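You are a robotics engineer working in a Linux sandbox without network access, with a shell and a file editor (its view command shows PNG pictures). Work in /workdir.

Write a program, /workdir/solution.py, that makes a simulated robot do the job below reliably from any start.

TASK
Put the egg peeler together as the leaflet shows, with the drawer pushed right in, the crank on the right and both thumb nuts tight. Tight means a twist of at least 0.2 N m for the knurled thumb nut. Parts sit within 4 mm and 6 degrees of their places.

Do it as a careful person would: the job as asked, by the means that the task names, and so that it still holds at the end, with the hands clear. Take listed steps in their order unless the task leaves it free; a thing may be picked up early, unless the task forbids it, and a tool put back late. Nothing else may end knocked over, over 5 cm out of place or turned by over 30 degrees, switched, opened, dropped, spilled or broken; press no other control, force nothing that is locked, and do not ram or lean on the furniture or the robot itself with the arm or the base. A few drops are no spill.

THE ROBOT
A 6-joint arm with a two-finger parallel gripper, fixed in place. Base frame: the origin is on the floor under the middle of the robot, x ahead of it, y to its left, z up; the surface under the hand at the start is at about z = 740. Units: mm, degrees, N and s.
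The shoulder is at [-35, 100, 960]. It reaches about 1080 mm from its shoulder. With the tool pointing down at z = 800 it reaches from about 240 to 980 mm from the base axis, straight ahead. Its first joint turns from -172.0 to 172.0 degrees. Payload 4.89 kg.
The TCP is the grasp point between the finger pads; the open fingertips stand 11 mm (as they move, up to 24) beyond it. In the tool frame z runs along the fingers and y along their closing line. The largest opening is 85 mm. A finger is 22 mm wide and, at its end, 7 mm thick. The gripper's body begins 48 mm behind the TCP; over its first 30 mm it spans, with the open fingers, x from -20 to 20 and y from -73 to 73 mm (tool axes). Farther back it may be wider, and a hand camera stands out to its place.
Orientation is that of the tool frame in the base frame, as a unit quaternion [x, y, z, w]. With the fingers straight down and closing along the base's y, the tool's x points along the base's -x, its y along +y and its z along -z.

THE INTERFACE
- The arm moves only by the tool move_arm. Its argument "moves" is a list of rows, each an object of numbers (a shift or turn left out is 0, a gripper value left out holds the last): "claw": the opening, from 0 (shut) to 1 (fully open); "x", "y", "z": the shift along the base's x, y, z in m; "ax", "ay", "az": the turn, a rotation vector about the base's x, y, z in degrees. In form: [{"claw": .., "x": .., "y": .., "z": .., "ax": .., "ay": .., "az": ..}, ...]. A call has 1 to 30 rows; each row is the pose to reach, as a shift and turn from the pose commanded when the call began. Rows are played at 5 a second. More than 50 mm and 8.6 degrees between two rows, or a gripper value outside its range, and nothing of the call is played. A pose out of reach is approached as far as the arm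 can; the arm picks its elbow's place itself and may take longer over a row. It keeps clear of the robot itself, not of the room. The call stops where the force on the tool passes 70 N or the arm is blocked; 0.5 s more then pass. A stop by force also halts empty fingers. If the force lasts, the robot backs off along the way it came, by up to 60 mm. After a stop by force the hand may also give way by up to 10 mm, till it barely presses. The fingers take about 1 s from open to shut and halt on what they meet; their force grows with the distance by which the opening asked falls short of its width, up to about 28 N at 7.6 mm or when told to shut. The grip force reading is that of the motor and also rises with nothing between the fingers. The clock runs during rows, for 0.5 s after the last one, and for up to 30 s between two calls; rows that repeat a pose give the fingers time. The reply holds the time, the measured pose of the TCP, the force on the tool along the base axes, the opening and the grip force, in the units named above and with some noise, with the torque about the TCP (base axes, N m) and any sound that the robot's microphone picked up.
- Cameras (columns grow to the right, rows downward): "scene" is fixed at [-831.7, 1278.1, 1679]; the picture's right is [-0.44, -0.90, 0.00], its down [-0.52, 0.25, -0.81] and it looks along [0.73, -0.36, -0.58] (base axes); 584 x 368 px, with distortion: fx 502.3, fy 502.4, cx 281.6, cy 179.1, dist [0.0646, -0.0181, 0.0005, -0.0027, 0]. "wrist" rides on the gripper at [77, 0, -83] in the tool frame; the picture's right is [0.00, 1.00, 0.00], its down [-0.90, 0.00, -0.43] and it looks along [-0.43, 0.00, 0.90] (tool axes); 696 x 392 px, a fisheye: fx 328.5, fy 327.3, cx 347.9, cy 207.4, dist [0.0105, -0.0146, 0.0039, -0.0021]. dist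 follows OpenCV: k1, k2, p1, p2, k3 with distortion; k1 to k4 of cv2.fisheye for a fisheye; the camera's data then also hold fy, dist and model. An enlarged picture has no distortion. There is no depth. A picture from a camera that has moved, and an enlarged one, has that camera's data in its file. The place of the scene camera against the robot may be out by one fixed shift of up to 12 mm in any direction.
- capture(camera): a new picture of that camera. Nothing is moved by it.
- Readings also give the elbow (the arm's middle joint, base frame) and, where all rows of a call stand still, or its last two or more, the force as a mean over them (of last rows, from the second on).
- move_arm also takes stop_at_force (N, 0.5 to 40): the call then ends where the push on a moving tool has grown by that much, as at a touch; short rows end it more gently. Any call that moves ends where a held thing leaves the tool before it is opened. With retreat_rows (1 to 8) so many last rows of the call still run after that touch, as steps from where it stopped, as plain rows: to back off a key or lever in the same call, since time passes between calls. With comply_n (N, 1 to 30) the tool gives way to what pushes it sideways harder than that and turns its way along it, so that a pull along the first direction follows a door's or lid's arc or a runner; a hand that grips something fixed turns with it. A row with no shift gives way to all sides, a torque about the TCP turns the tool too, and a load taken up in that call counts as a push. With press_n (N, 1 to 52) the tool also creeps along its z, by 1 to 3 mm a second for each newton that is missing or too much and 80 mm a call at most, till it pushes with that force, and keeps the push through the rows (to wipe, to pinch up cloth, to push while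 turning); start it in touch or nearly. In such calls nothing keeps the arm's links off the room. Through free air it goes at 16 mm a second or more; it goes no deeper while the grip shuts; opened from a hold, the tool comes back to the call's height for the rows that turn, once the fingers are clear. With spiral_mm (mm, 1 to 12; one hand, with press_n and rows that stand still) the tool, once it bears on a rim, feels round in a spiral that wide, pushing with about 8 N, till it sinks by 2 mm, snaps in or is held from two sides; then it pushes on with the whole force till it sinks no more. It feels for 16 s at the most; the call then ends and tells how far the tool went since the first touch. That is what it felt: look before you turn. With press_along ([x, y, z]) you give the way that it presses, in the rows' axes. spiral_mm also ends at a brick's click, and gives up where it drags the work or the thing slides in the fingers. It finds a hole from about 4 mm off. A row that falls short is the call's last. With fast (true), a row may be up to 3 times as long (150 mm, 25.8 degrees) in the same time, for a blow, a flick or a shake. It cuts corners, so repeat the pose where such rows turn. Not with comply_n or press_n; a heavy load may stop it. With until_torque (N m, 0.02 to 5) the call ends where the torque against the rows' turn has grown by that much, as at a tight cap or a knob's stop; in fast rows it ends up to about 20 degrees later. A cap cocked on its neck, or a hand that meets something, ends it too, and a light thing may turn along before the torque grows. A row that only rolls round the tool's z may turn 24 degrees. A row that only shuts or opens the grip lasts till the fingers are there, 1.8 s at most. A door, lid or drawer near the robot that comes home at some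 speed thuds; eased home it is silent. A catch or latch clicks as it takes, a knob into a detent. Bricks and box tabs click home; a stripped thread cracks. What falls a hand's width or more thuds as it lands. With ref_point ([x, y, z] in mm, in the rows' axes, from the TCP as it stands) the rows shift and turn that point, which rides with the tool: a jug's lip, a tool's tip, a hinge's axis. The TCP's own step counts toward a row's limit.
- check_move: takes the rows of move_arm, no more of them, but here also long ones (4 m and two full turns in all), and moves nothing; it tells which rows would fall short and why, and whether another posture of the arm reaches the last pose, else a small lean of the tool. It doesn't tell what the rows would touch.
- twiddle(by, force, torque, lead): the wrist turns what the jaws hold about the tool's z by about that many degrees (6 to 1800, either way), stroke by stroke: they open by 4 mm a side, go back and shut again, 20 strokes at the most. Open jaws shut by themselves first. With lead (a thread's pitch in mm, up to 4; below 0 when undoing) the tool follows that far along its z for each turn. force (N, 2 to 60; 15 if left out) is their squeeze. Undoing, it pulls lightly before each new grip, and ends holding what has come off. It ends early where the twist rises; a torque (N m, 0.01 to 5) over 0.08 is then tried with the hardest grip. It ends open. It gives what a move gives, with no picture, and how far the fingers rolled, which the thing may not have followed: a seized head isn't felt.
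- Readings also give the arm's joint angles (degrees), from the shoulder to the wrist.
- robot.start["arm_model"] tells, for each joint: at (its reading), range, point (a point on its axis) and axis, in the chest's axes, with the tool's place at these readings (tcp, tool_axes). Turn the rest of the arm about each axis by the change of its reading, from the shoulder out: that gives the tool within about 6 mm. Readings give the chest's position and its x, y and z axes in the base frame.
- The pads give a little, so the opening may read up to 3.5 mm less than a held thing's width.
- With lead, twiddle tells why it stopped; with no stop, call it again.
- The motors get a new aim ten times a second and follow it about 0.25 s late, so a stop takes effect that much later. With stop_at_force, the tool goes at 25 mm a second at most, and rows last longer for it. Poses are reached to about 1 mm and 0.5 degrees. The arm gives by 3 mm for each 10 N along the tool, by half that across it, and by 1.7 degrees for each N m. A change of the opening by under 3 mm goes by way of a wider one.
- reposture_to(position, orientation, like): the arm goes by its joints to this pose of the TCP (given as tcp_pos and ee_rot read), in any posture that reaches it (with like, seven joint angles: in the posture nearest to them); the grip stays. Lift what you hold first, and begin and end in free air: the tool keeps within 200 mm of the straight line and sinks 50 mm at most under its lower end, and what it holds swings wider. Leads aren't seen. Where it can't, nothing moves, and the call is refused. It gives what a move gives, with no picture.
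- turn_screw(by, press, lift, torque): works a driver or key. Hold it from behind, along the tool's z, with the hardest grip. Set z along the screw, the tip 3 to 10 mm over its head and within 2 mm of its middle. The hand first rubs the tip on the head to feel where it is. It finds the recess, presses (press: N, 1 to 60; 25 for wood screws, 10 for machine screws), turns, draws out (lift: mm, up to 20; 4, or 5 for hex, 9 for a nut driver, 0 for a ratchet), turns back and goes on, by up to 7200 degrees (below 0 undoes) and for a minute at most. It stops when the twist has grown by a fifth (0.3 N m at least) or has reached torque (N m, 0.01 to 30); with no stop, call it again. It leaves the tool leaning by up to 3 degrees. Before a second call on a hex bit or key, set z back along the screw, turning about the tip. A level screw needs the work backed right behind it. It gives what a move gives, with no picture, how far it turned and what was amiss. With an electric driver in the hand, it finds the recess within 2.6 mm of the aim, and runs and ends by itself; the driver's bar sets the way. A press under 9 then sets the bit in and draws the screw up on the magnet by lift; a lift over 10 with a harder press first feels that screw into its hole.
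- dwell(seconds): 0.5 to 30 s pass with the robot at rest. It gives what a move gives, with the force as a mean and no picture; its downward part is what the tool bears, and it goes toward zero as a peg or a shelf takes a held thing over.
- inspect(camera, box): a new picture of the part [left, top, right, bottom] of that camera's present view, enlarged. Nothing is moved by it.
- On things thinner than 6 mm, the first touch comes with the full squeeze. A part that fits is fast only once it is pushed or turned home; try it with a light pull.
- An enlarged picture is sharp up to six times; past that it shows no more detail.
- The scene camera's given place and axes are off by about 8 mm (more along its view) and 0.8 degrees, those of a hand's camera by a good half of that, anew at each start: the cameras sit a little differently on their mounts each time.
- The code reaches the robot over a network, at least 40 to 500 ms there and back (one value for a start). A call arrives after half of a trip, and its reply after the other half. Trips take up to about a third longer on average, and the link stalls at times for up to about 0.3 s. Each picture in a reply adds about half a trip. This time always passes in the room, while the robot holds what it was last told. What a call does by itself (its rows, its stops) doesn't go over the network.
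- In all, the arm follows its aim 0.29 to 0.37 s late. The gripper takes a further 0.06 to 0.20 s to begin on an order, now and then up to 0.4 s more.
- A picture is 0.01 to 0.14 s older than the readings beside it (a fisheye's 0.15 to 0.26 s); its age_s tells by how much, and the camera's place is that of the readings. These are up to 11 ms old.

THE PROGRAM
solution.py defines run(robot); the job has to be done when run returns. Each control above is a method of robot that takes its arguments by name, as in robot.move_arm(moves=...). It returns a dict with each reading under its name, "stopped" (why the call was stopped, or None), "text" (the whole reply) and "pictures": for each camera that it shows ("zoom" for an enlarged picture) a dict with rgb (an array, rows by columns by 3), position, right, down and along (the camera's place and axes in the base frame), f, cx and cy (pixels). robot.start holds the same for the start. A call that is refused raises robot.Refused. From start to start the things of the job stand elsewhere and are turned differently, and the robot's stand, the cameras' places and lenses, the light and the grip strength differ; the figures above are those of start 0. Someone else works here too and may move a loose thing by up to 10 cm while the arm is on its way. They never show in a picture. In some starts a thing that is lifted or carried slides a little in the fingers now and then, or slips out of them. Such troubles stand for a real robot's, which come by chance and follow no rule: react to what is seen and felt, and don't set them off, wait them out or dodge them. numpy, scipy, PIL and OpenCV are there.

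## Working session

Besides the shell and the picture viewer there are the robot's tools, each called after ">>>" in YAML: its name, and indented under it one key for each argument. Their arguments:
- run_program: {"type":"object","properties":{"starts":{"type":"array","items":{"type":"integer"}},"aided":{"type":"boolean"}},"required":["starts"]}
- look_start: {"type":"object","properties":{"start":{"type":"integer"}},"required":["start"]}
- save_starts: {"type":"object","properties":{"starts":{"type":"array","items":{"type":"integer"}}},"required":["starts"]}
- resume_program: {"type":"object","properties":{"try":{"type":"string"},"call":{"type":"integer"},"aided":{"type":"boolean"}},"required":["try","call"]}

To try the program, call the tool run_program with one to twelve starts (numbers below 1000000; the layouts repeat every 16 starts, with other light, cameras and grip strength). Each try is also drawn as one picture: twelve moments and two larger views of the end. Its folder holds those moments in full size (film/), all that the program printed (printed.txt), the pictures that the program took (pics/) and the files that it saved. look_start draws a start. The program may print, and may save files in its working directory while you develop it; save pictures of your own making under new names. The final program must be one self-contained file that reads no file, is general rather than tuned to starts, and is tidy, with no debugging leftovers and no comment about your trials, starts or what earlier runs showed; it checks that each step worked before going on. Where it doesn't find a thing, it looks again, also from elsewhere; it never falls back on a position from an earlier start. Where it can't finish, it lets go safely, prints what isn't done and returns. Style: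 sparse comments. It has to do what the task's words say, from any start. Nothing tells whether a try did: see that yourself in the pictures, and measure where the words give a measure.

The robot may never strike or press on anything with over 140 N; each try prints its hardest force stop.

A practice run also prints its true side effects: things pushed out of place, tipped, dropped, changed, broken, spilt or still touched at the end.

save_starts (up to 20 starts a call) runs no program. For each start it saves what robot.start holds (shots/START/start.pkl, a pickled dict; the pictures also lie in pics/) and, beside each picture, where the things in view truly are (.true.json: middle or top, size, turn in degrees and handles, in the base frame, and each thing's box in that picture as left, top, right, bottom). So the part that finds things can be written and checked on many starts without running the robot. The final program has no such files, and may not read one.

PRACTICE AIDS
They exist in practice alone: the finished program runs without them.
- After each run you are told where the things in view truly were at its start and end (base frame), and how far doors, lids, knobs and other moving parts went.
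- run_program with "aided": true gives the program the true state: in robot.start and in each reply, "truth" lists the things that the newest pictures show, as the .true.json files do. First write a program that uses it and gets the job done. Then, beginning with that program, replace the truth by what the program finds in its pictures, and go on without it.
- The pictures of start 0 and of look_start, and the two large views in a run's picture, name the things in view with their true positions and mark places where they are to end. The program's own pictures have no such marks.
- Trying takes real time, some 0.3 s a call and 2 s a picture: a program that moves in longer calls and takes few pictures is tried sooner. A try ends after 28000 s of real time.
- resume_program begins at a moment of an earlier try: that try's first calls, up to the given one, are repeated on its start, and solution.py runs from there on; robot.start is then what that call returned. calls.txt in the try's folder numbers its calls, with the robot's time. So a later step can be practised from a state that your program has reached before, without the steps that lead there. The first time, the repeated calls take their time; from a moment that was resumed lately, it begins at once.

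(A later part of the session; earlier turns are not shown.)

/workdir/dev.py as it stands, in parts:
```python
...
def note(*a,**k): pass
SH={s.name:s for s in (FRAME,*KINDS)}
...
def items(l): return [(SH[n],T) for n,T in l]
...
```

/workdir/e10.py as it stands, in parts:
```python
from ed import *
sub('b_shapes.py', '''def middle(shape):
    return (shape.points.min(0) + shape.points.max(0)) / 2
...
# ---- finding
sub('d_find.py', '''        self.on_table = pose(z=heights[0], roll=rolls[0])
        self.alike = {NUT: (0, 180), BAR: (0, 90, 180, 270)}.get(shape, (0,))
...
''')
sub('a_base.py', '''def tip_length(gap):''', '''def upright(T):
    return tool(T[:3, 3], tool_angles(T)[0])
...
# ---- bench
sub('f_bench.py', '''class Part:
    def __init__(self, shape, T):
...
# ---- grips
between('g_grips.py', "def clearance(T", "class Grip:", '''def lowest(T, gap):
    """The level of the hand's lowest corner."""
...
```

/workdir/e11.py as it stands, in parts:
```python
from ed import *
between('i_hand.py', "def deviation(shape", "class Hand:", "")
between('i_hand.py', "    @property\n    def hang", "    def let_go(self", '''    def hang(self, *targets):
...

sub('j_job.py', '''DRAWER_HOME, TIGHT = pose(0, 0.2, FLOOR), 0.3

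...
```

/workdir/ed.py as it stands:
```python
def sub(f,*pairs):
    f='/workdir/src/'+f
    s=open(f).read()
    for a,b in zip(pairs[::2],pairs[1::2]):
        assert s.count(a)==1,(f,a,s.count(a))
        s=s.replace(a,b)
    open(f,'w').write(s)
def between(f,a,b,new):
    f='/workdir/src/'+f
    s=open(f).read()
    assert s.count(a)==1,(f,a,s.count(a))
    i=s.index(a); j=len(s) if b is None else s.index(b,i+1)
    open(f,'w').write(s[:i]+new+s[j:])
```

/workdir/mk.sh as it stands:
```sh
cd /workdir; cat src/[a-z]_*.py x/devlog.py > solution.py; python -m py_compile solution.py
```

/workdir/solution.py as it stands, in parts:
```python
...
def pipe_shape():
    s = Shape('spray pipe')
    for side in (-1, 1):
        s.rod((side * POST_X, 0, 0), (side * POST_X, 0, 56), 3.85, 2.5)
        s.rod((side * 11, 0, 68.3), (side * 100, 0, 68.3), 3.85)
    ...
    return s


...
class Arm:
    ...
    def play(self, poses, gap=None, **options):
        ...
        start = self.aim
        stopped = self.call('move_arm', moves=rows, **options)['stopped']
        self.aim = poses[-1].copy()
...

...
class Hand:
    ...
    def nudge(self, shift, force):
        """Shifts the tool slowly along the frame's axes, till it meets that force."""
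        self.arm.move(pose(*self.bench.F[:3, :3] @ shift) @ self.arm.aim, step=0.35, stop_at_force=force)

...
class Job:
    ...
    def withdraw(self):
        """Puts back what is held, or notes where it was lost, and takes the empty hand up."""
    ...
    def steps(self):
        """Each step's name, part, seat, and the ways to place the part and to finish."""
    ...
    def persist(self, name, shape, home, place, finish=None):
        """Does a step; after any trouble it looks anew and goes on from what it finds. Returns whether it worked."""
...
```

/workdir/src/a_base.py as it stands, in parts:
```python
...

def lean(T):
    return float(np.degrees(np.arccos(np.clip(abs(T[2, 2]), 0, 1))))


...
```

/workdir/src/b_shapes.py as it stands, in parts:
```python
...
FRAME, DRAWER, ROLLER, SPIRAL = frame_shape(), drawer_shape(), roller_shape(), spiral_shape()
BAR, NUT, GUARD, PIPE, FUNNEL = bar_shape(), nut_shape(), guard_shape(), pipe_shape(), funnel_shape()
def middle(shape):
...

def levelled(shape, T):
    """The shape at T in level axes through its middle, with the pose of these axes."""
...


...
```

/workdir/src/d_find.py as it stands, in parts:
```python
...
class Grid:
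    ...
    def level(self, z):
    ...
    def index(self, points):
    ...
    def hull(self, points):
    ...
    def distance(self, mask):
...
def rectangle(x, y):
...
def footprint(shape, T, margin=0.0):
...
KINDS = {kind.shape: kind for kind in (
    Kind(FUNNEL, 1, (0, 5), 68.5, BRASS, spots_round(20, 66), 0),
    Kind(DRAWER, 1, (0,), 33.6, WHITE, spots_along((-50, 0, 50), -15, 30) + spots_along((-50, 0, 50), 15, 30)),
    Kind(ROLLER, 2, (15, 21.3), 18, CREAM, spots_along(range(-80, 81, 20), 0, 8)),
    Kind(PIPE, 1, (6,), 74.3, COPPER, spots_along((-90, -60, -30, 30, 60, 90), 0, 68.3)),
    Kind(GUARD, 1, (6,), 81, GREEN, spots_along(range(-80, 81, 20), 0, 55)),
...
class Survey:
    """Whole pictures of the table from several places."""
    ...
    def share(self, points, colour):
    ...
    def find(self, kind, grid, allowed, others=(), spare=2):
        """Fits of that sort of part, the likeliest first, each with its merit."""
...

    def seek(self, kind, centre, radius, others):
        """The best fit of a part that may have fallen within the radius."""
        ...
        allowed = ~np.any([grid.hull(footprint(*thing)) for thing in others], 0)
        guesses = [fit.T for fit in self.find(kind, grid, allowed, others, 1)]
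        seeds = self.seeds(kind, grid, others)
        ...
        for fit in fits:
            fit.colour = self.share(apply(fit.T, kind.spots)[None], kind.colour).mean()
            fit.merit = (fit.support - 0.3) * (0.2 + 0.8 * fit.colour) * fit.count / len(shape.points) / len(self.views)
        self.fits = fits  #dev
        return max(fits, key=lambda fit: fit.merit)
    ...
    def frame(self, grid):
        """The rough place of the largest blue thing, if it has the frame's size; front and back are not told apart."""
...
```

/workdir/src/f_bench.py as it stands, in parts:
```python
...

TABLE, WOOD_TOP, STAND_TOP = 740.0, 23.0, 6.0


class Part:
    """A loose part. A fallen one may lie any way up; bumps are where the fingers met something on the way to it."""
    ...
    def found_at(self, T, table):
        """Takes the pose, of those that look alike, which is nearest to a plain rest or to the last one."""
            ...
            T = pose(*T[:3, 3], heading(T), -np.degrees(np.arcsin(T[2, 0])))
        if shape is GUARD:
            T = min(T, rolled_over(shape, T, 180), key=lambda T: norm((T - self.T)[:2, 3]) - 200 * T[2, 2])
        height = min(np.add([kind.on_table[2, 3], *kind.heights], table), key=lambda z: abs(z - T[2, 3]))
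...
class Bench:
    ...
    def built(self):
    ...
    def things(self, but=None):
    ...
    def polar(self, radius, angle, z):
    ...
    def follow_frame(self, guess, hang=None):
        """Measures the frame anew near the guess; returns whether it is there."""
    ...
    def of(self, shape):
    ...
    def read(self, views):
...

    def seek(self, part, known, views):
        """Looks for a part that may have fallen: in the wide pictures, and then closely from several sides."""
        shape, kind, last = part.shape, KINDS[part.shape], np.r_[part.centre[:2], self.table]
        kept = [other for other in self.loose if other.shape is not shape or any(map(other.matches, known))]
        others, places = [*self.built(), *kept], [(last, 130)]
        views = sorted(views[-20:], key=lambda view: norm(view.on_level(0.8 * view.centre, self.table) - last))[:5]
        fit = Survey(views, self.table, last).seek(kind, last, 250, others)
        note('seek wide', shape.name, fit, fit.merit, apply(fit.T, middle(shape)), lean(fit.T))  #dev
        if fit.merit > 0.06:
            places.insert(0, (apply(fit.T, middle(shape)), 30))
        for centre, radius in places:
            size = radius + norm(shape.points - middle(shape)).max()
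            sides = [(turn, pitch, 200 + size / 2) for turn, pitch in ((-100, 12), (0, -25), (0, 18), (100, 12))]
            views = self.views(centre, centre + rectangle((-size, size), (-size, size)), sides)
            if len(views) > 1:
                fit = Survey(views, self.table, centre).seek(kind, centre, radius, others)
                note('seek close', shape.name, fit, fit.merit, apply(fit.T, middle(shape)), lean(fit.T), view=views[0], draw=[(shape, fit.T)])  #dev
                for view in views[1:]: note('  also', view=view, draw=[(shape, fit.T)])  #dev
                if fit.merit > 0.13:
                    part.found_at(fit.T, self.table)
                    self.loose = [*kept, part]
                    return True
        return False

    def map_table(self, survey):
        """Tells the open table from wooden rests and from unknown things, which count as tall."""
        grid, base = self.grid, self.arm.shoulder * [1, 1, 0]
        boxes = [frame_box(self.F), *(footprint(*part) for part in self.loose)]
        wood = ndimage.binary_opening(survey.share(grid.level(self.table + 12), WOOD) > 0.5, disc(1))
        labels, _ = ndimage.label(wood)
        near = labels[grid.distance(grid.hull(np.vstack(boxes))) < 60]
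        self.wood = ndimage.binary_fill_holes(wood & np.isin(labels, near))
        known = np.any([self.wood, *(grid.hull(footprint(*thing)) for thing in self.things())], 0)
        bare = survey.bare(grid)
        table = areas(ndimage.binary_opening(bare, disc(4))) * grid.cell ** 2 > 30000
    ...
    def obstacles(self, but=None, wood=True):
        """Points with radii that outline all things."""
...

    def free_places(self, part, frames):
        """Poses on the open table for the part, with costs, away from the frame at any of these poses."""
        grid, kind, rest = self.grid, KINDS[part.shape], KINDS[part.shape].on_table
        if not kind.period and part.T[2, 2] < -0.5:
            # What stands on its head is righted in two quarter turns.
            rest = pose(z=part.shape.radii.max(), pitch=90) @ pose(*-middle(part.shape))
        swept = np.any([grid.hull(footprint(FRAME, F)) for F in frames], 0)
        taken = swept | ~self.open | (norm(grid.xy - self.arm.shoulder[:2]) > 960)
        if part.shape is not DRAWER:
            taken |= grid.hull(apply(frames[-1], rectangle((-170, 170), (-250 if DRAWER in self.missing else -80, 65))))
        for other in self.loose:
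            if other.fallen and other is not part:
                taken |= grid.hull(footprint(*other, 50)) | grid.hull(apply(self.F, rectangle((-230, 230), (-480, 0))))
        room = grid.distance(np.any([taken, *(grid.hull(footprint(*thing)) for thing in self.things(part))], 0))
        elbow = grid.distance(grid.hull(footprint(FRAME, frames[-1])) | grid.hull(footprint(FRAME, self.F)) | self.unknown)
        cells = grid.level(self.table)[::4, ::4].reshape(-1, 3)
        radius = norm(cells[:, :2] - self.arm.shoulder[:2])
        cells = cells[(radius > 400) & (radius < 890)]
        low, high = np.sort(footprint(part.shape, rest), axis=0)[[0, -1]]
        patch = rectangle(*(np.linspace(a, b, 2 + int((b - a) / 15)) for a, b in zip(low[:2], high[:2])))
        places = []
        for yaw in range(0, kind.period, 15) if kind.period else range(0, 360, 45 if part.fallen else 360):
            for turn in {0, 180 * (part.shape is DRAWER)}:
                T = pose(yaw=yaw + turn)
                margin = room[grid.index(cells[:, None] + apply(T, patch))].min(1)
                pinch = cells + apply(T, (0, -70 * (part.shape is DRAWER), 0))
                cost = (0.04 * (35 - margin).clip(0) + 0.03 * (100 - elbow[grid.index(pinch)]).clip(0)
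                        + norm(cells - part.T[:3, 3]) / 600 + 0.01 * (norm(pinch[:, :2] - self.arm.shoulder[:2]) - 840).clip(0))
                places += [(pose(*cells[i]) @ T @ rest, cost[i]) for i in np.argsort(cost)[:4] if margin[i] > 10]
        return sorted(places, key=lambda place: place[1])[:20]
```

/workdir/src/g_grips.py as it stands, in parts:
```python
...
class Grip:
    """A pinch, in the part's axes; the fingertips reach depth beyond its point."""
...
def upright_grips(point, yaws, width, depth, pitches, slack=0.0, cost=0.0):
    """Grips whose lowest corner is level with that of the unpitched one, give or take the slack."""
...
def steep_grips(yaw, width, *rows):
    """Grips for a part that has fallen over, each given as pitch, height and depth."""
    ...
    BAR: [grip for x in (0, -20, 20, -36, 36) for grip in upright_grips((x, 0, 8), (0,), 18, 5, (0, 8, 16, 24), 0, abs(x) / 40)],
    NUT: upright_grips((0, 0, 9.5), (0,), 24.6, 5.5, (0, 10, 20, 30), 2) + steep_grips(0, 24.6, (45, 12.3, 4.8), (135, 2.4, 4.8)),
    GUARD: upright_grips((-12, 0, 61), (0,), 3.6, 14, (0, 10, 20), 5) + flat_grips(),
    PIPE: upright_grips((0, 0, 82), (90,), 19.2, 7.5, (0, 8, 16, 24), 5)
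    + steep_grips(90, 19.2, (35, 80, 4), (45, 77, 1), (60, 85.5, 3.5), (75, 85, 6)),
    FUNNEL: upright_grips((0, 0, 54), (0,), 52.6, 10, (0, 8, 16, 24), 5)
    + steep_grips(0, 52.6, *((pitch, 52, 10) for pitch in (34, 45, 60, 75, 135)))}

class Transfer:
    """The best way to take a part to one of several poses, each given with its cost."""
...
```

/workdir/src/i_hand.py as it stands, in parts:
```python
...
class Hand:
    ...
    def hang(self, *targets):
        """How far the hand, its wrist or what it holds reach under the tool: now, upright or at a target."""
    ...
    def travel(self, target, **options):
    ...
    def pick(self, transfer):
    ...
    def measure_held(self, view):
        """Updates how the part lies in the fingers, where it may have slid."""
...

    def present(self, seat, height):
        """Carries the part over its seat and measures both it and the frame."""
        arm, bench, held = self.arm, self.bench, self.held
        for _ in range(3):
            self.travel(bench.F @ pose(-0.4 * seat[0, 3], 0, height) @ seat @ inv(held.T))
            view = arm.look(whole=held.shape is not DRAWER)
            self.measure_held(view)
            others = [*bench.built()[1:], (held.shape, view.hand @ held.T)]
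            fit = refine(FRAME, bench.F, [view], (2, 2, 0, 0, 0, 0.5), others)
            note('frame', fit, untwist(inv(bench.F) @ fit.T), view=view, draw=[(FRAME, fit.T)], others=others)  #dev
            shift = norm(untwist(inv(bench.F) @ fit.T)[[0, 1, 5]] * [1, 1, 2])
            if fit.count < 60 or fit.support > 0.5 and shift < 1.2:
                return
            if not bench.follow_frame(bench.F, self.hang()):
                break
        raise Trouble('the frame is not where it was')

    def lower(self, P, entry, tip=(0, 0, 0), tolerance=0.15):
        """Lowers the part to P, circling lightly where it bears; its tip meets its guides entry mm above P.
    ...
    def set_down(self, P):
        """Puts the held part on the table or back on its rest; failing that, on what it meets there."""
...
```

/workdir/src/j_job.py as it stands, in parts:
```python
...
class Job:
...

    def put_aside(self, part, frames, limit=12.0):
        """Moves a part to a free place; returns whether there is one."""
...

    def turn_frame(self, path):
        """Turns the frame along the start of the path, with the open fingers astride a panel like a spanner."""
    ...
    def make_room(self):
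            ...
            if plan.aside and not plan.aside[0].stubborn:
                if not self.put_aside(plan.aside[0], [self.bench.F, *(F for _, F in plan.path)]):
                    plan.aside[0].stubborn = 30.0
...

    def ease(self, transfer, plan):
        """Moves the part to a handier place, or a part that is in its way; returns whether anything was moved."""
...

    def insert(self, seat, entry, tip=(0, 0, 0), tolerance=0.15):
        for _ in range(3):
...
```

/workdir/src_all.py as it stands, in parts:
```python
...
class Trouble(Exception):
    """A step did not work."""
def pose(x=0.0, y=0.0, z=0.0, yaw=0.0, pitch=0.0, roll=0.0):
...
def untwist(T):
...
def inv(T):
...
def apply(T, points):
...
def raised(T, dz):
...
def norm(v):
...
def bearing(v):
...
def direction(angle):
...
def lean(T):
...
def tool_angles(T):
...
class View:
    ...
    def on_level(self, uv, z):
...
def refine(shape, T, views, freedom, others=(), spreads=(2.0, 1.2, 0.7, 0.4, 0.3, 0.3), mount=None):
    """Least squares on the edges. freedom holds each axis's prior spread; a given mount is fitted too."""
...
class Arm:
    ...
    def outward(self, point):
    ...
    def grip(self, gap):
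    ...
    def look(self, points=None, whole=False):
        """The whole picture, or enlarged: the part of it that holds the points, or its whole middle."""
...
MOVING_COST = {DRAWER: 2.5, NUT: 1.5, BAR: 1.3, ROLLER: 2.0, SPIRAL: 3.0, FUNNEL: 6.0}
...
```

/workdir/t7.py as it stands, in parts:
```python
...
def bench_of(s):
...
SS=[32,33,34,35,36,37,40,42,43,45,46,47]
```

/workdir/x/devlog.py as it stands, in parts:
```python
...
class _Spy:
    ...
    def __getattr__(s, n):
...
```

View /workdir/v/a.png

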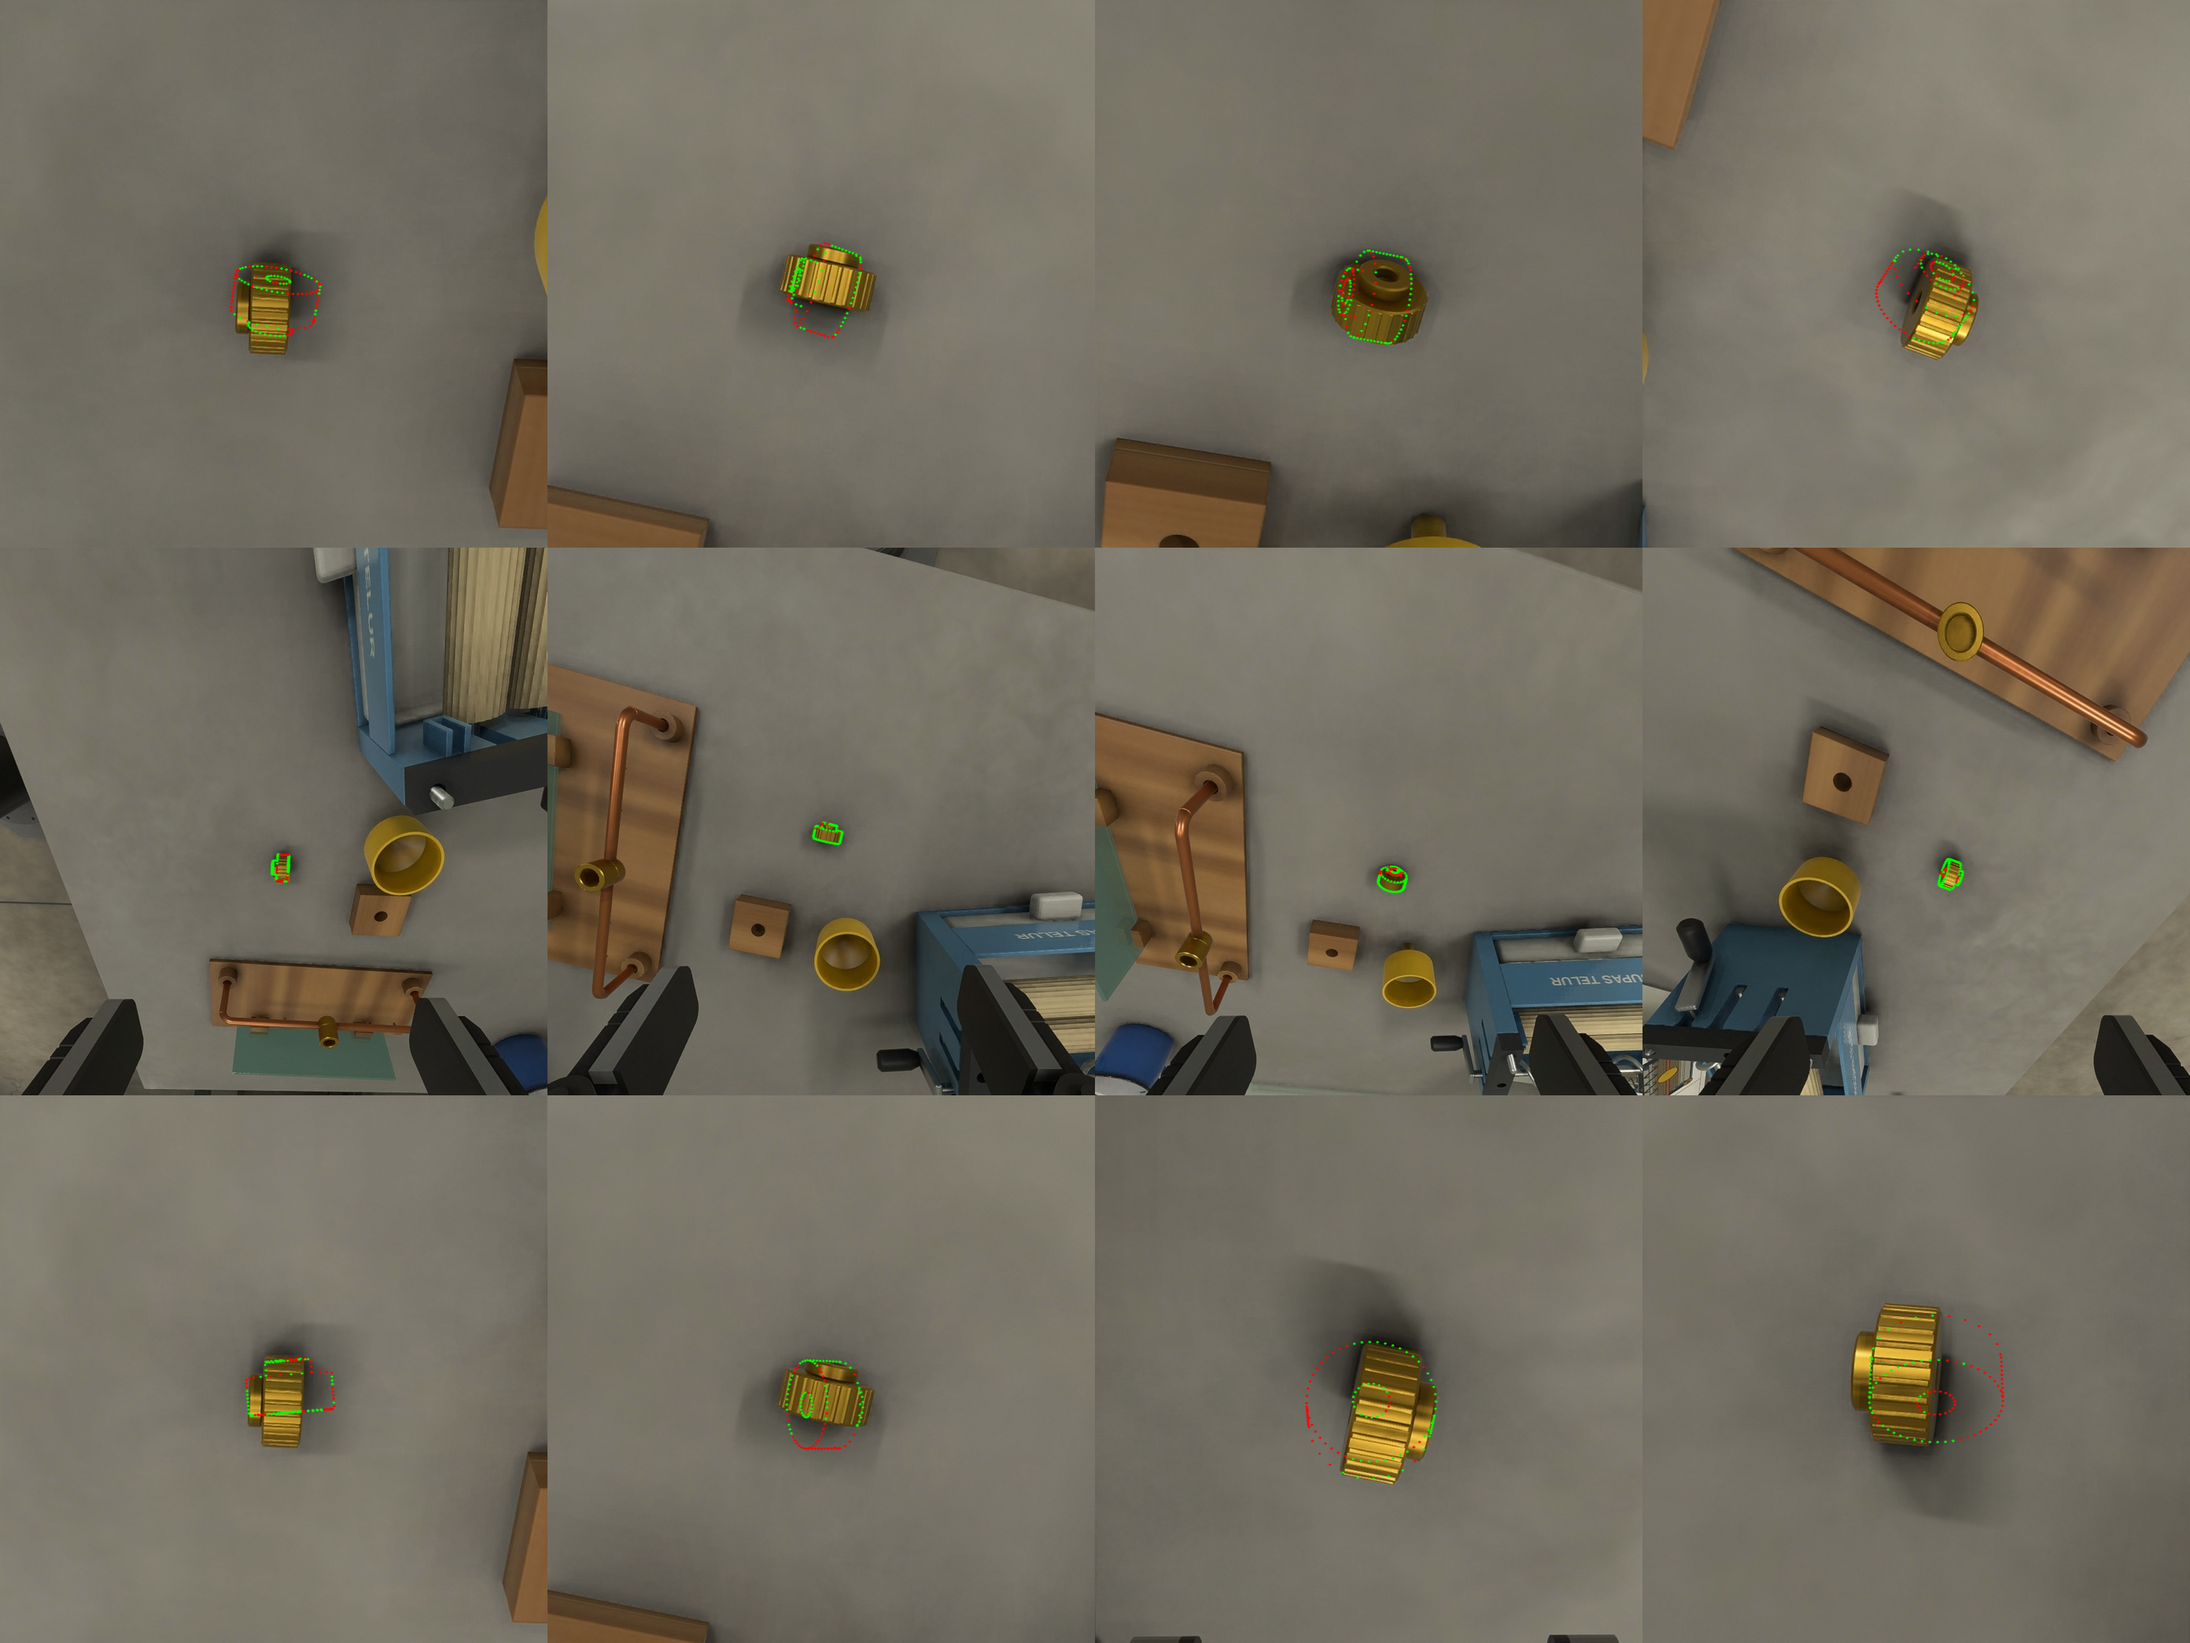

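```bash
cd /workdir && cat > e12.py <<'E'
from ed import *
sub('b_shapes.py','''def levelled(shape, T):''','''def tipped(shape, pitch):
    """A round part that touches the table, with its axis at that angle."""
    T = pose(pitch=pitch) @ pose(*-middle(shape))
    return raised(T, -apply(T, shape.points[shape.radii == 0])[:, 2].min())


def levelled(shape, T):''')
sub('d_find.py','def seek(self, kind, centre, radius, others):','def seek(self, kind, centre, radius, others, hints=()):',
 'guesses = [fit.T for fit in self.find(kind, grid, allowed, others, 1)]','guesses = [*hints, *(fit.T for fit in self.find(kind, grid, allowed, others, 1))]',
 '''            fit.colour = self.share(apply(fit.T, kind.spots)[None], kind.colour).mean()
            fit.merit = (fit.support - 0.3) * (0.2 + 0.8 * fit.colour) * fit.count / len(shape.points) / len(self.views)
''','''            colour = self.share(apply(fit.T, kind.spots)[None], kind.colour).mean()
            fit.merit = (fit.support - 0.3) * (0.2 + 0.8 * colour) * fit.count / len(shape.points) / len(self.views)
''')
sub('f_bench.py','''        if shape is GUARD:
            T = min(''','''        if not kind.period:
            T = pose(*T[:3, 3], bearing(T[:, 2]), np.degrees(np.arccos(np.clip(T[2, 2], -1, 1))))
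        if shape is GUARD:
            T = min(''')
between('f_bench.py','    def seek(self, part, known, views):','    def map_table','''    def seek(self, part, known, views):
        """Looks for a part that may have fallen: in the wide pictures, and then closely."""
        shape, last, fits = part.shape, np.r_[part.centre[:2], self.table], []
        kept = [other for other in self.loose if other.shape is not shape or any(map(other.matches, known))]
        others, places = [*self.built(), *kept], [last, *(last + 330 * direction(a) for a in range(0, 360, 60))]
        places[1:1] = [other.centre for other in self.loose if other not in kept]
        for place in places:
            near = sorted(views[-20:], key=lambda view: norm(view.on_level(0.8 * view.centre, self.table) - place))
            if 300 < norm(place[:2] - self.arm.shoulder[:2]) < 1200 and all(fit.merit < 0.14 for fit in fits):
                fits.append(Survey(near[:5], self.table, place).seek(KINDS[shape], place, 250, others))
                note('seek wide', shape.name, fits[-1], fits[-1].merit, apply(fits[-1].T, middle(shape)), lean(fits[-1].T))  #dev
        hints = [fit.T for fit in sorted(fits, key=lambda fit: -fit.merit)[:2] if fit.merit > 0.06]
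        if any(self.examine(part, T, 80, others) for T in hints) or self.examine(part, part.T, 140, others):
            self.loose = [*kept, part]
            return True
        return False

    def examine(self, part, guess, radius, others):
        """Finds a part, any way up, within the radius of the guess, in pictures from several sides."""
        shape, centre = part.shape, apply(guess, middle(part.shape))
        centre[2] = self.table + 15 if radius > 100 else centre[2]
        size = max(radius, radius - 50 + norm(shape.points - middle(shape)).max())
        sides = [(turn, pitch, 200 + size / 2) for turn, pitch in ((-100, 12), (0, -25), (0, 18), (100, 12))]
        views = self.views(centre, centre + rectangle((-size, size), (-size, size)), sides)
        if len(views) < 2:
            return False
        fit = Survey(views, self.table, centre).seek(KINDS[shape], centre, radius, others, [guess])
        note('seek close', shape.name, fit, fit.merit, apply(fit.T, middle(shape)), fit.T[:3, 2], view=views[0], draw=[(shape, fit.T)])  #dev
        for view in views[1:]: note('  also', view=view, draw=[(shape, fit.T)])  #dev
        if fit.merit > 0.13:
            part.found_at(fit.T, self.table)
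        return fit.merit > 0.13

''')
between('f_bench.py','    def free_places(self',None,'''    def free_places(self, part, frames):
        """Poses on the open table for the part, with costs, away from the frame at any of these poses."""
        grid, shape, kind = self.grid, part.shape, KINDS[part.shape]
        taken = np.any([~self.open, *(grid.hull(footprint(FRAME, F)) for F in frames)], 0)
        taken |= norm(grid.xy - self.arm.shoulder[:2]) > 960
        if shape is not DRAWER:
            front = -250 if DRAWER in self.missing else -80
            taken |= grid.hull(apply(frames[-1], rectangle((-170, 170), (front, 65))))
        for other in self.loose:
            if other.fallen and other is not part:
                taken |= grid.hull(footprint(*other, 50))
                taken |= grid.hull(apply(self.F, rectangle((-230, 230), (-480, 0)))) & (other.shape is GUARD)
        room = grid.distance(np.any([taken, *(grid.hull(footprint(*thing)) for thing in self.things(part))], 0))
        elbow = grid.distance(np.any([self.unknown, *(grid.hull(footprint(FRAME, F)) for F in (self.F, frames[-1]))], 0))
        cells = grid.level(self.table)[::4, ::4].reshape(-1, 3)
        cells = cells[np.abs(norm(cells[:, :2] - self.arm.shoulder[:2]) - 645) < 245]
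        low, high = np.sort(footprint(shape, kind.on_table), axis=0)[[0, -1]]
        patch = rectangle(*(np.linspace(a, b, 2 + int((b - a) / 15)) for a, b in zip(low[:2], high[:2])))
        tips = TIPS.get(shape, {}) if part.fallen else {}
        rests = [(kind.on_table, 0), *((tipped(shape, sign * tip), tips[tip]) for tip in tips for sign in (-1, 1))]
        places, far, wide = [], 760 if part.fallen else 840, 70 if part.fallen else 35
        for yaw in range(0, 360, 15 if kind.period else 45):
            T = pose(yaw=yaw)
            margin = room[grid.index(cells[:, None] + apply(T, patch))].min(1)
            pinch = cells + apply(T, (0, -70 * (shape is DRAWER), 0))
            cost = (1.4 * (1 - margin / wide).clip(0) + 0.03 * (100 - elbow[grid.index(pinch)]).clip(0)
                    + norm(cells - part.T[:3, 3]) / 600 + 0.01 * (norm(pinch - self.polar(0, 0, self.table)) - far).clip(0))
            order = np.argsort(cost + 100 * (margin <= 10))
            order = order[np.sort(np.unique(cells[order] // 100, axis=0, return_index=True)[1])[:4]]
            places += [(pose(*cells[i]) @ T @ rest, cost[i] + extra)
                       for i in order if margin[i] > 10 for rest, extra in rests]
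        return sorted(places, key=lambda place: place[1])[:None if part.fallen else 30]
''')
sub('f_bench.py','''TABLE, WOOD_TOP, STAND_TOP = 740.0, 23.0, 6.0
''','''TABLE, WOOD_TOP, STAND_TOP = 740.0, 23.0, 6.0
# A fallen part is righted in stages. These are the angles at which it may be let go, each with its cost.
TIPS = {NUT: {12: 0.3, 24: 0.6, 80: 4.3, 90: 4, 100: 4.3, 180: 9}, FUNNEL: {90: 4, 180: 9}}
''')
sub('g_grips.py','''    NUT: upright_grips((0, 0, 9.5), (0,), 24.6, 5.5, (0, 10, 20, 30), 2) + steep_grips(0, 24.6, (45, 12.3, 4.8), (135, 2.4, 4.8)),
''','''    NUT: upright_grips((0, 0, 9.5), (0,), 24.6, 5.5, (0, 10, 20, 30), 2)
    + steep_grips(0, 24.6, (45, 12.3, 4.8), (60, 13, 5), (75, 13.5, 5), (90, 14, 5), (110, 9, 5), (135, 2.4, 4.8),
                  (155, 4.5, 5), (180, 5.5, 5.5))
    + [Grip((0, 0, 7.35), 90, 14.7, 5, roll=roll, cost=1.5) for roll in (-90, 90)],
''','for pitch in (34, 45, 60, 75, 135)))}','for pitch in (34, 45, 60, 75, 90, 110, 135, 155, 180)))}')
between('i_hand.py','    def present(self','    def lower(','''    def present(self, seat, height):
        """Carries the part over its seat and checks on both it and the frame."""
        arm, bench, held = self.arm, self.bench, self.held
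        for measured in (False, True):
            self.travel(bench.F @ pose(-0.4 * seat[0, 3], 0, height) @ seat @ inv(held.T))
            view = arm.look(whole=held.shape is not DRAWER)
            self.measure_held(view)
            others = [*bench.built()[1:], (held.shape, view.hand @ held.T)]
            fit = refine(FRAME, bench.F, [view], (2, 2, 0, 0, 0, 0.5), others)
            note('frame', fit, untwist(inv(bench.F) @ fit.T), view=view, draw=[(FRAME, fit.T)], others=others)  #dev
            shift = norm(untwist(inv(bench.F) @ fit.T)[[0, 1, 5]] * [1, 1, 2])
            if measured or fit.count < 60 or fit.support > 0.5 and shift < 1.8:
                return
            if not bench.follow_frame(bench.F, self.hang()):
                raise Trouble('the frame is not where it was')

''')
between('j_job.py','    def put_aside(self','    def turn_frame','''    def way_aside(self, part, frames=()):
        return Transfer(self.bench, part, self.bench.free_places(part, frames or [self.bench.F]), 40)

    def put_aside(self, transfer, limit=12.0):
        """Moves a part to a free place, unless that costs more than the limit; returns whether it did."""
        part = transfer.part
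        note('aside', part.shape.name, transfer.cost, *([] if transfer.cost > limit else [transfer.grip.pitch, transfer.grip.width, lean(transfer.source @ transfer.grip.T), lean(transfer.target @ transfer.grip.T), transfer.target[:3, 2], transfer.target[:3, 3]]))  #dev
        if transfer.cost > limit:
            return False
        self.hand.pick(transfer)
        self.hand.set_down(transfer.target)
        if part.fallen and not self.bench.examine(part, part.T, 80, self.bench.things(part)):
            raise Trouble(f'the {part.shape.name} is not where it was put')
        return True

''')
sub('j_job.py','if not self.put_aside(plan.aside[0], [self.bench.F, *(F for _, F in plan.path)]):','if not self.put_aside(self.way_aside(plan.aside[0], [self.bench.F, *(F for _, F in plan.path)])):')
between('j_job.py','    def ease(self','    def insert(','''    def clear_about(self, transfer, plan):
        """Puts aside a part that is in the way of the transfer; returns whether there was one."""
        bench, part = self.bench, transfer.part
        loose, options = bench.loose, []
        for other in loose:
            if other is not part and norm(other.centre - part.centre) < 250:
                bench.loose = [p for p in loose if p is not other]
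                options.append((plan(part).cost + 5 * (other.shape in (PIPE, GUARD, FUNNEL)), other))
        bench.loose = loose
        cost, other = min(options, key=lambda option: option[0], default=(np.inf, None))
        return cost < transfer.cost - 3 and self.put_aside(self.way_aside(other))

    def take(self, shape, seats, lift, grips=None):
        """Picks up the handiest part of that shape; seats are (pose in the frame, cost). Returns the seat."""
        bench = self.bench
        targets = [(bench.F @ seat, cost) for seat, cost in seats]

        def by_table(part):
            return part.fallen and shape in (DRAWER, NUT)

        def plan(part):
            return self.way_aside(part) if by_table(part) else Transfer(bench, part, targets, lift, grips)
        for moves in range(6):
            transfer = min(map(plan, bench.of(shape)), key=lambda t: t.cost + 5 * by_table(t.part))
            part = transfer.part
            if by_table(part):
                if self.put_aside(transfer, 15) or self.clear_about(transfer, plan) or self.put_aside(transfer, 40):
                    continue
                break
            if transfer.cost > (8 if part.fallen else 4) and moves < (3 if part.fallen else 1):
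                if part.fallen and self.clear_about(transfer, plan):
                    continue
                if shape in MOVING_COST and self.put_aside(self.way_aside(part), min(transfer.cost - 2.5, 15)):
                    continue
            note('take', shape.name, transfer.cost, *([] if transfer.cost == np.inf else [transfer.grip.pitch, tool_angles(transfer.source @ transfer.grip.T), tool_angles(transfer.target @ transfer.grip.T)]))  #dev
            if transfer.cost > (60 if part.fallen else 1000):
                break
            self.hand.pick(transfer)
            return inv(bench.F) @ transfer.target
        raise Trouble(f'the {shape.name} is out of reach')

''')
E
python e12.py && sh mk.sh && python lint.py | head -12
cat > t20.py <<'E'
from t7 import *
import time
rng=np.random.default_rng(int(sys.argv[2]) if len(sys.argv)>2 else 0)
shape=SH[sys.argv[1]]
for s in SS[::2]:
    b=bench_of(s); b.middle=40; job=Job.__new__(Job); job.bench=b; job.arm=b.arm
    keep=(GUARD,PIPE,FUNNEL) if shape is NUT else ()
    b.loose=[p for p in b.loose if p.shape in keep]
    for k in range(3):
        while True:
            c=b.polar(rng.uniform(450,970),rng.uniform(-15,25),b.table)
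            o=b.obstacles()
            if norm(o[:,:2]-c[:2]).min()>14+20*(shape is FUNNEL) and b.open[b.grid.index(c)] and not b.grid.hull(footprint(FRAME,b.F,13))[b.grid.index(c)]: break
        part=Part(shape,pose(*c,rng.uniform(0,360))@tipped(shape,rng.choice([90,90,180])),True); b.loose.append(part); t0=time.time()
        out=f'{s} r{norm(c[:2]-b.arm.shoulder[:2]):.0f} d{norm(o[:,:2]-c[:2]).min():.0f} {np.degrees(np.arccos(part.T[2,2])):.0f}'
        for m in range(5):
            t=job.way_aside(part)
            if t.cost>40: out+=f' FAIL {t.cost:.0f}'; break
            a=np.degrees(np.arccos(np.clip(t.target[2,2],-1,1)))
            out+=f' | c{t.cost:.1f} p{t.grip.pitch} w{t.grip.width:.0f} {lean(t.source@t.grip.T):.0f}>{lean(t.target@t.grip.T):.0f} to {a:.0f}'
            if a<30: break
            part.T=pose(*apply(t.target,middle(shape))[:2],b.table,bearing(t.target[:,2]))@tipped(shape,90 if a<135 else 180)
        b.loose.remove(part); print(out,f'{time.time()-t0:.0f}s',flush=True)
E
python t20.py 'thumb nut'
```

```text
unused local half in guesses
unused local rolls in seek
unused local height in screened
undefined self in top 1156
unused local rests in free_places
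unused local covered in __init__
unused local middle in overlap
unused local touched in search
unused local k in genexpr
unused globals ['rolled', 'time']
unused attrs ['__getattr__', '__iter__', 'fits', 'sigma']
unknown attrs ['CELL', 'HALF', 'TURN', 'TURNS']
32 r873 d19 180 | c8.4 p135 w25 45>35 to 100 | c5.5 p60 w25 30>36 to 24 9s
32 r733 d49 180 | c8.2 p135 w25 45>35 to 100 | c3.8 p60 w25 30>36 to 24 8s
32 r451 d95 180 | c8.2 p135 w25 45>35 to 100 | c3.1 p30 w25 60>6 to 24 7s
34 r541 d57 180 | c8.2 p135 w25 45>35 to 100 | c3.8 p60 w25 30>36 to 24 9s
34 r799 d85 180 | c8.6 p135 w25 45>35 to 100 | c3.9 p60 w25 30>36 to 24 6s
34 r969 d51 90 | c15.0 p-75 w25 21>51 to 24 5s
36 r788 d58 180 | c8.2 p135 w25 45>35 to 100 | c5.5 p90 w25 0>0 to 90 | c5.5 p90 w25 0>0 to 90 | c5.5 p90 w25 0>0 to 90 | c5.5 p90 w25 0>0 to 90 19s
36 r825 d48 90 | c3.9 p60 w25 30>36 to 24 4s
36 r747 d60 90 | c3.9 p-60 w25 30>36 to 24 6s
40 r654 d157 90 | c3.9 p60 w25 30>36 to 24 6s
40 r883 d22 180 | c8.4 p135 w25 45>35 to 100 | c5.5 p90 w25 0>0 to 90 | c5.5 p90 w25 0>0 to 90 | c5.5 p90 w25 0>0 to 90 | c5.5 p90 w25 0>0 to 90 18s
40 r480 d135 180 | c8.2 p135 w25 45>35 to 100 | c5.2 p-90 w25 0>66 to 24 11s
43 r684 d84 180 | c8.3 p135 w25 45>35 to 100 | c3.1 p30 w25 60>6 to 24 5s
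43 r497 d73 90 | c3.2 p30 w25 60>6 to 24 2s
43 r799 d47 90 | c4.6 p-75 w25 15>51 to 24 4s
46 r932 d131 90 | c6.6 p-90 w25 15>66 to 24 2s
46 r710 d28 90 | c5.3 p-90 w25 0>66 to 24 3s
46 r943 d144 180 | c8.7 p135 w25 45>35 to 100 | c3.3 p30 w25 60>6 to 24 4s
```

```bash
cd /workdir && cat > e13.py <<'E'
from ed import *
sub('f_bench.py','''        tips = TIPS.get(shape, {}) if part.fallen else {}
        rests = [(kind.on_table, 0), *((tipped(shape, sign * tip), tips[tip]) for tip in tips for sign in (-1, 1))]
''','''        rests = [(kind.on_table, 0)]
        for tip, extra in TIPS.get(shape, {}).items() if part.fallen else ():
            rests += [(tipped(shape, sign * tip), extra + 7 * (tip > max(30, tilt(part.T) - 40))) for sign in (-1, 1)]
''','T = pose(*T[:3, 3], bearing(T[:, 2]), np.degrees(np.arccos(np.clip(T[2, 2], -1, 1))))','T = pose(*T[:3, 3], bearing(T[:, 2]), tilt(T))',
'{NUT: {12: 0.3, 24: 0.6, 80: 4.3, 90: 4, 100: 4.3, 180: 9}, FUNNEL: {90: 4, 180: 9}}','{NUT: {12: 0.3, 24: 0.6, 80: 2.3, 90: 2, 100: 2.3, 180: 6}, FUNNEL: {90: 2, 180: 6}}')
sub('a_base.py','''def lean(T):
    return float(np.degrees(np.arccos(np.clip(abs(T[2, 2]), 0, 1))))
''','''def tilt(T):
    return float(np.degrees(np.arccos(np.clip(T[2, 2], -1, 1))))


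def lean(T):
    return min(tilt(T), 180 - tilt(T))
''')
E
python e13.py && sh mk.sh && (python t20.py 'thumb nut' > v/o1.txt & python t20.py 'thumb nut' 1 > v/o2.txt; wait; cat v/o1.txt v/o2.txt)
```

```text
32 r873 d19 180 | c6.4 p135 w25 45>35 to 100 | c5.5 p60 w25 30>36 to 24 10s
32 r733 d49 180 | c6.2 p135 w25 45>35 to 100 | c3.8 p60 w25 30>36 to 24 9s
32 r451 d95 180 | c6.2 p135 w25 45>35 to 100 | c3.1 p30 w25 60>6 to 24 7s
34 r541 d57 180 | c6.2 p135 w25 45>35 to 100 | c3.8 p60 w25 30>36 to 24 10s
34 r799 d85 180 | c6.6 p135 w25 45>35 to 100 | c3.9 p60 w25 30>36 to 24 6s
34 r969 d51 90 | c15.0 p-75 w25 21>51 to 24 5s
36 r788 d58 180 | c6.2 p135 w25 45>35 to 100 | c10.5 p90 w25 0>0 to 90 | c10.5 p90 w25 0>0 to 90 | c10.5 p90 w25 0>0 to 90 | c10.5 p90 w25 0>0 to 90 20s
36 r825 d48 90 | c3.9 p60 w25 30>36 to 24 4s
36 r747 d60 90 | c3.9 p-60 w25 30>36 to 24 5s
40 r654 d157 90 | c3.9 p60 w25 30>36 to 24 5s
40 r883 d22 180 | c6.4 p135 w25 45>35 to 100 | c8.8 p-75 w25 21>51 to 24 8s
40 r480 d135 180 | c6.2 p135 w25 45>35 to 100 | c5.2 p-90 w25 0>66 to 24 11s
43 r684 d84 180 | c6.3 p135 w25 45>35 to 100 | c3.1 p30 w25 60>6 to 24 5s
43 r497 d73 90 | c3.2 p30 w25 60>6 to 24 2s
43 r799 d47 90 | c4.6 p-75 w25 15>51 to 24 6s
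46 r932 d131 90 | c6.6 p-90 w25 15>66 to 24 3s
46 r710 d28 90 | c5.3 p-90 w25 0>66 to 24 4s
46 r943 d144 180 | c6.7 p135 w25 45>35 to 100 | c3.3 p30 w25 60>6 to 24 5s
32 r716 d52 180 | c6.2 p135 w25 45>35 to 100 | c3.8 p60 w25 30>36 to 24 8s
32 r880 d52 180 | c6.7 p135 w25 45>35 to 100 | c3.8 p60 w25 30>36 to 24 11s
32 r464 d62 180 | c6.2 p135 w25 45>35 to 100 | c3.1 p30 w25 60>6 to 24 7s
34 r860 d65 90 | c4.1 p-60 w25 30>36 to 24 4s
34 r840 d86 90 | c4.0 p-60 w25 30>36 to 24 4s
34 r950 d206 180 | c6.8 p135 w25 45>35 to 100 | c3.9 p60 w25 30>36 to 24 6s
36 r594 d59 90 | c6.3 p-90 w25 15>66 to 24 6s
36 r927 d17 90 | c15.1 p0.0 w15 60>0 to 90 | c10.6 p90 w25 0>0 to 90 | c8.8 p-75 w25 21>51 to 24 13s
36 r783 d23 180 | c6.3 p135 w25 45>35 to 100 | c10.5 p90 w25 0>0 to 90 | c10.5 p90 w25 0>0 to 90 | c10.5 p90 w25 0>0 to 90 | c10.5 p90 w25 0>0 to 90 18s
40 r887 d14 90 | c3.5 p30 w25 60>6 to 24 2s
40 r876 d15 180 | c6.4 p135 w25 45>35 to 100 | c8.8 p-75 w25 21>51 to 24 8s
40 r898 d67 90 | c3.6 p30 w25 60>6 to 24 2s
43 r786 d55 180 | c6.6 p135 w25 45>35 to 100 | c3.1 p30 w25 60>6 to 24 6s
43 r562 d75 90 | c4.1 p-75 w25 15>51 to 24 6s
43 r951 d42 90 | c4.5 p-60 w25 30>36 to 24 6s
46 r928 d156 180 | c6.9 p135 w25 45>35 to 100 | c3.3 p30 w25 60>6 to 24 5s
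46 r793 d97 180 | c6.4 p135 w25 45>35 to 100 | c4.1 p60 w25 30>36 to 24 7s
46 r879 d62 90 | c3.6 p30 w25 60>6 to 24 1s
```

```bash
cd /workdir && cat > t21.py <<'E'
from t7 import *
shape=NUT
for s in (36,40):
    b=bench_of(s); b.middle=40; job=Job.__new__(Job); job.bench=b; job.arm=b.arm
    b.loose=[p for p in b.loose if p.shape in (GUARD,PIPE,FUNNEL)]
    part=Part(shape,pose(*b.polar(700,0,b.table))@tipped(shape,90),True)
    c=b.free_places(part,[b.F])[0][0][:3,3]; b.loose.append(part); print(c,b.arm.outward(c),b.F[:3,3])
    for yaw in range(0,360,45):
        part.T=pose(*c[:2],b.table,yaw+b.arm.outward(c))@tipped(shape,90)
        t=Transfer(b,part,[p for p in b.free_places(part,[b.F]) if tilt(p[0])<30],40)
        print(s,yaw,round(t.cost,1),*([t.grip.pitch,tool_angles(t.source@t.grip.T),tool_angles(t.target@t.grip.T)] if t.cost<1e9 else []))
E
python t21.py
```

```text
[590.   459.   739.96] 40.882271370413925 [749.02 382.9  739.96]
36 0 3.8 60 [ 40.88 -30.     0.  ] [45. 36.  0.]
36 45 3.8 60 [ 85.88 -30.     0.  ] [45. 36.  0.]
36 90 3.2 30 [130.88 -60.     0.  ] [45.  6.  0.]
36 135 3.3 30 [175.88 -60.     0.  ] [45.  6.  0.]
36 180 3.8 -60 [40.88 30.    0.  ] [ 45. -36.  -0.]
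36 225 3.9 -60 [85.88 30.    0.  ] [ 90. -36.   0.]
36 270 54.7 75 [-49.12 -15.    -0.  ] [45. 51. -0.]
36 315 11.5 -75 [171.92  14.48  15.5 ] [ 90. -51.   0.]
[539.   546.   738.56] 48.73466439826022 [733.18 422.19 738.56]
40 0 3.8 60 [ 48.73 -30.     0.  ] [45. 36.  0.]
40 45 3.8 60 [ 93.73 -30.    -0.  ] [45. 36.  0.]
40 90 3.2 30 [138.73 -60.    -0.  ] [45.  6.  0.]
40 135 3.3 30 [-176.27  -60.      0.  ] [45.  6.  0.]
40 180 3.8 -60 [48.73 30.    0.  ] [  0. -36.   0.]
40 225 4.1 -75 [93.73 15.    0.  ] [135. -51.   0.]
40 270 6.4 -90 [138.73  -0.    15.  ] [ 90. -66.   0.]
40 315 3.8 60 [  3.73 -30.     0.  ] [45. 36.  0.]
```

```bash
cd /workdir && cat > e14.py <<'E'
from ed import *
sub('f_bench.py','''            places += [(pose(*cells[i]) @ T @ rest, cost[i] + extra)
                       for i in order if margin[i] > 10 for rest, extra in rests]
''','''            for i, (rest, extra) in itertools.product(order[margin[order] > 10], rests):
                P = pose(*cells[i]) @ T @ rest
                across = abs(P[:3, 2] @ direction(self.arm.outward(cells[i]) + 90)) * (lean(P) > 45)
                places.append((P, cost[i] + extra + across))
''')
E
python e14.py; cat > x/slips.py <<'E'


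# ---- development harness: lets parts go in mid-carry
_DROP = eval(open('/workdir/x/drop_cfg.txt').read()) if False else DROPCFG
class _Slipper(_Spy):
    job, rng, done, armed = None, None, set(), None

    def move_arm(s, **k):
        job = s.job
        held = job and job.hand.held
        plain = _Spy.__getattr__(s, 'move_arm')
        if not held:
            s.armed = None
            return plain(**k)
        if s.armed is None:
            s.armed = -1
            if s.step not in s.done and s.rng.random() < _DROP.get(held.shape.name, 0) and held.shape is s.shape:
                s.armed = int(s.rng.integers(5, 9 + 13))
                s.done.add(s.step)
        rows = k['moves']
        if s.armed < 0:
            return plain(**k)
        if s.armed >= len(rows) and 'stop_at_force' in k:
            s.armed = max(0, s.armed - len(rows))
            return plain(**k)
        n = min(s.armed, len(rows) - 1)
        s.armed = -1
        rows = [dict(r) for r in (rows + [rows[-1]] * 3)[:n + 2]]
        rows += [dict(rows[-1]) for _ in range(2)]
        for r in rows[n:]:
            r['claw'] = min(1.0, (held.grip.width + 7) / 85)
        plain(moves=rows[:30])
        r = dict(plain(moves=[dict(claw=0.0)] * 4))
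        note('DROPPED', held.shape.name, n, np.array(r['tcp_pos']))
        r['stopped'] = 'the held thing left the tool'
        return r


def run(robot):
    spy = _Slipper(robot)
    try:
        job = Job(spy)
        spy.job, spy.rng = job, np.random.default_rng(int(robot.start['pictures']['scene']['rgb'].sum()))
        failed = []
        for step in job.steps():
            spy.step, spy.shape = step[:2]
            if step[0] == 'funnel' and 'spray pipe' in failed or step[0] == 'spray pipe' and any('bar' in f for f in failed) or 'nut' in step[0] and step[0].replace('nut', 'bar') in failed:
                continue
            if not job.persist(*step):
                failed.append(step[0])
                note('FAILED', step[0])
                job.withdraw()
                job.bench.missing.remove(step[1])
                job.bench.astray = []
        job.withdraw()
        print('dropped', sorted(spy.done), 'failed', failed)
    except Exception:
        note('CRASH', traceback.format_exc())
        print(traceback.format_exc()[-300:])
    pickle.dump(_log, open('log.pkl', 'wb'))


def print(*a, _p=print):
    if str(a[0]).startswith(('dropped', 'Traceback')) or 'Error' in str(a[0]):
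        _p(*a)
E
sed -i '/^_DROP = /c\_DROP = DROPCFG' x/slips.py
cat > mks.sh <<'E'
cd /workdir; (cat src/[a-z]_*.py x/devlog.py; echo "DROPCFG = $1"; echo "ATTEMPTS = ${2:-4}"; cat x/slips.py) > solution.py; python -m py_compile solution.py
E
sh mks.sh "{'shell drawer':.5,'rubber roller':.5,'feed spiral':.7,'bearing bar':.7,'thumb nut':.8,'splash guard':.8,'spray pipe':.8,'water funnel':.8}"; python t20.py 'thumb nut' 1 | head -12
```

```text
32 r716 d52 180 | c6.5 p135 w25 45>35 to 100 | c3.8 p60 w25 30>36 to 24 7s
32 r880 d52 180 | c7.0 p135 w25 45>35 to 100 | c3.8 p60 w25 30>36 to 24 7s
32 r464 d62 180 | c6.4 p135 w25 45>35 to 100 | c3.1 p30 w25 60>6 to 24 5s
34 r860 d65 90 | c4.1 p-60 w25 30>36 to 24 3s
34 r840 d86 90 | c4.0 p-60 w25 30>36 to 24 4s
34 r950 d206 180 | c7.0 p135 w25 45>35 to 100 | c4.3 p-75 w25 15>51 to 24 5s
36 r594 d59 90 | c6.3 p-90 w25 15>66 to 24 5s
36 r927 d17 90 | c15.2 p0.0 w15 60>0 to 90 | c3.8 p-60 w25 30>36 to 24 9s
36 r783 d23 180 | c6.4 p135 w25 45>35 to 100 | c10.6 p90 w25 0>0 to 90 | c10.6 p90 w25 0>0 to 90 | c10.6 p90 w25 0>0 to 90 | c10.6 p90 w25 0>0 to 90 16s
40 r887 d14 90 | c3.5 p30 w25 60>6 to 24 2s
40 r876 d15 180 | c6.4 p135 w25 45>35 to 100 | c8.8 p-75 w25 21>51 to 24 7s
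40 r898 d67 90 | c3.6 p30 w25 60>6 to 24 1s
Traceback (most recent call last):
  File "/workdir/t20.py", line 23, in <module>
    b.loose.remove(part); print(out,f'{time.time()-t0:.0f}s',flush=True)
                          ~~~~~^^^^^^^^^^^^^^^^^^^^^^^^^^^^^^^^^^^^^^^^^
BrokenPipeError: [Errno 32] Broken pipe
Exception ignored on flushing sys.stdout:
BrokenPipeError: [Errno 32] Broken pipe
```

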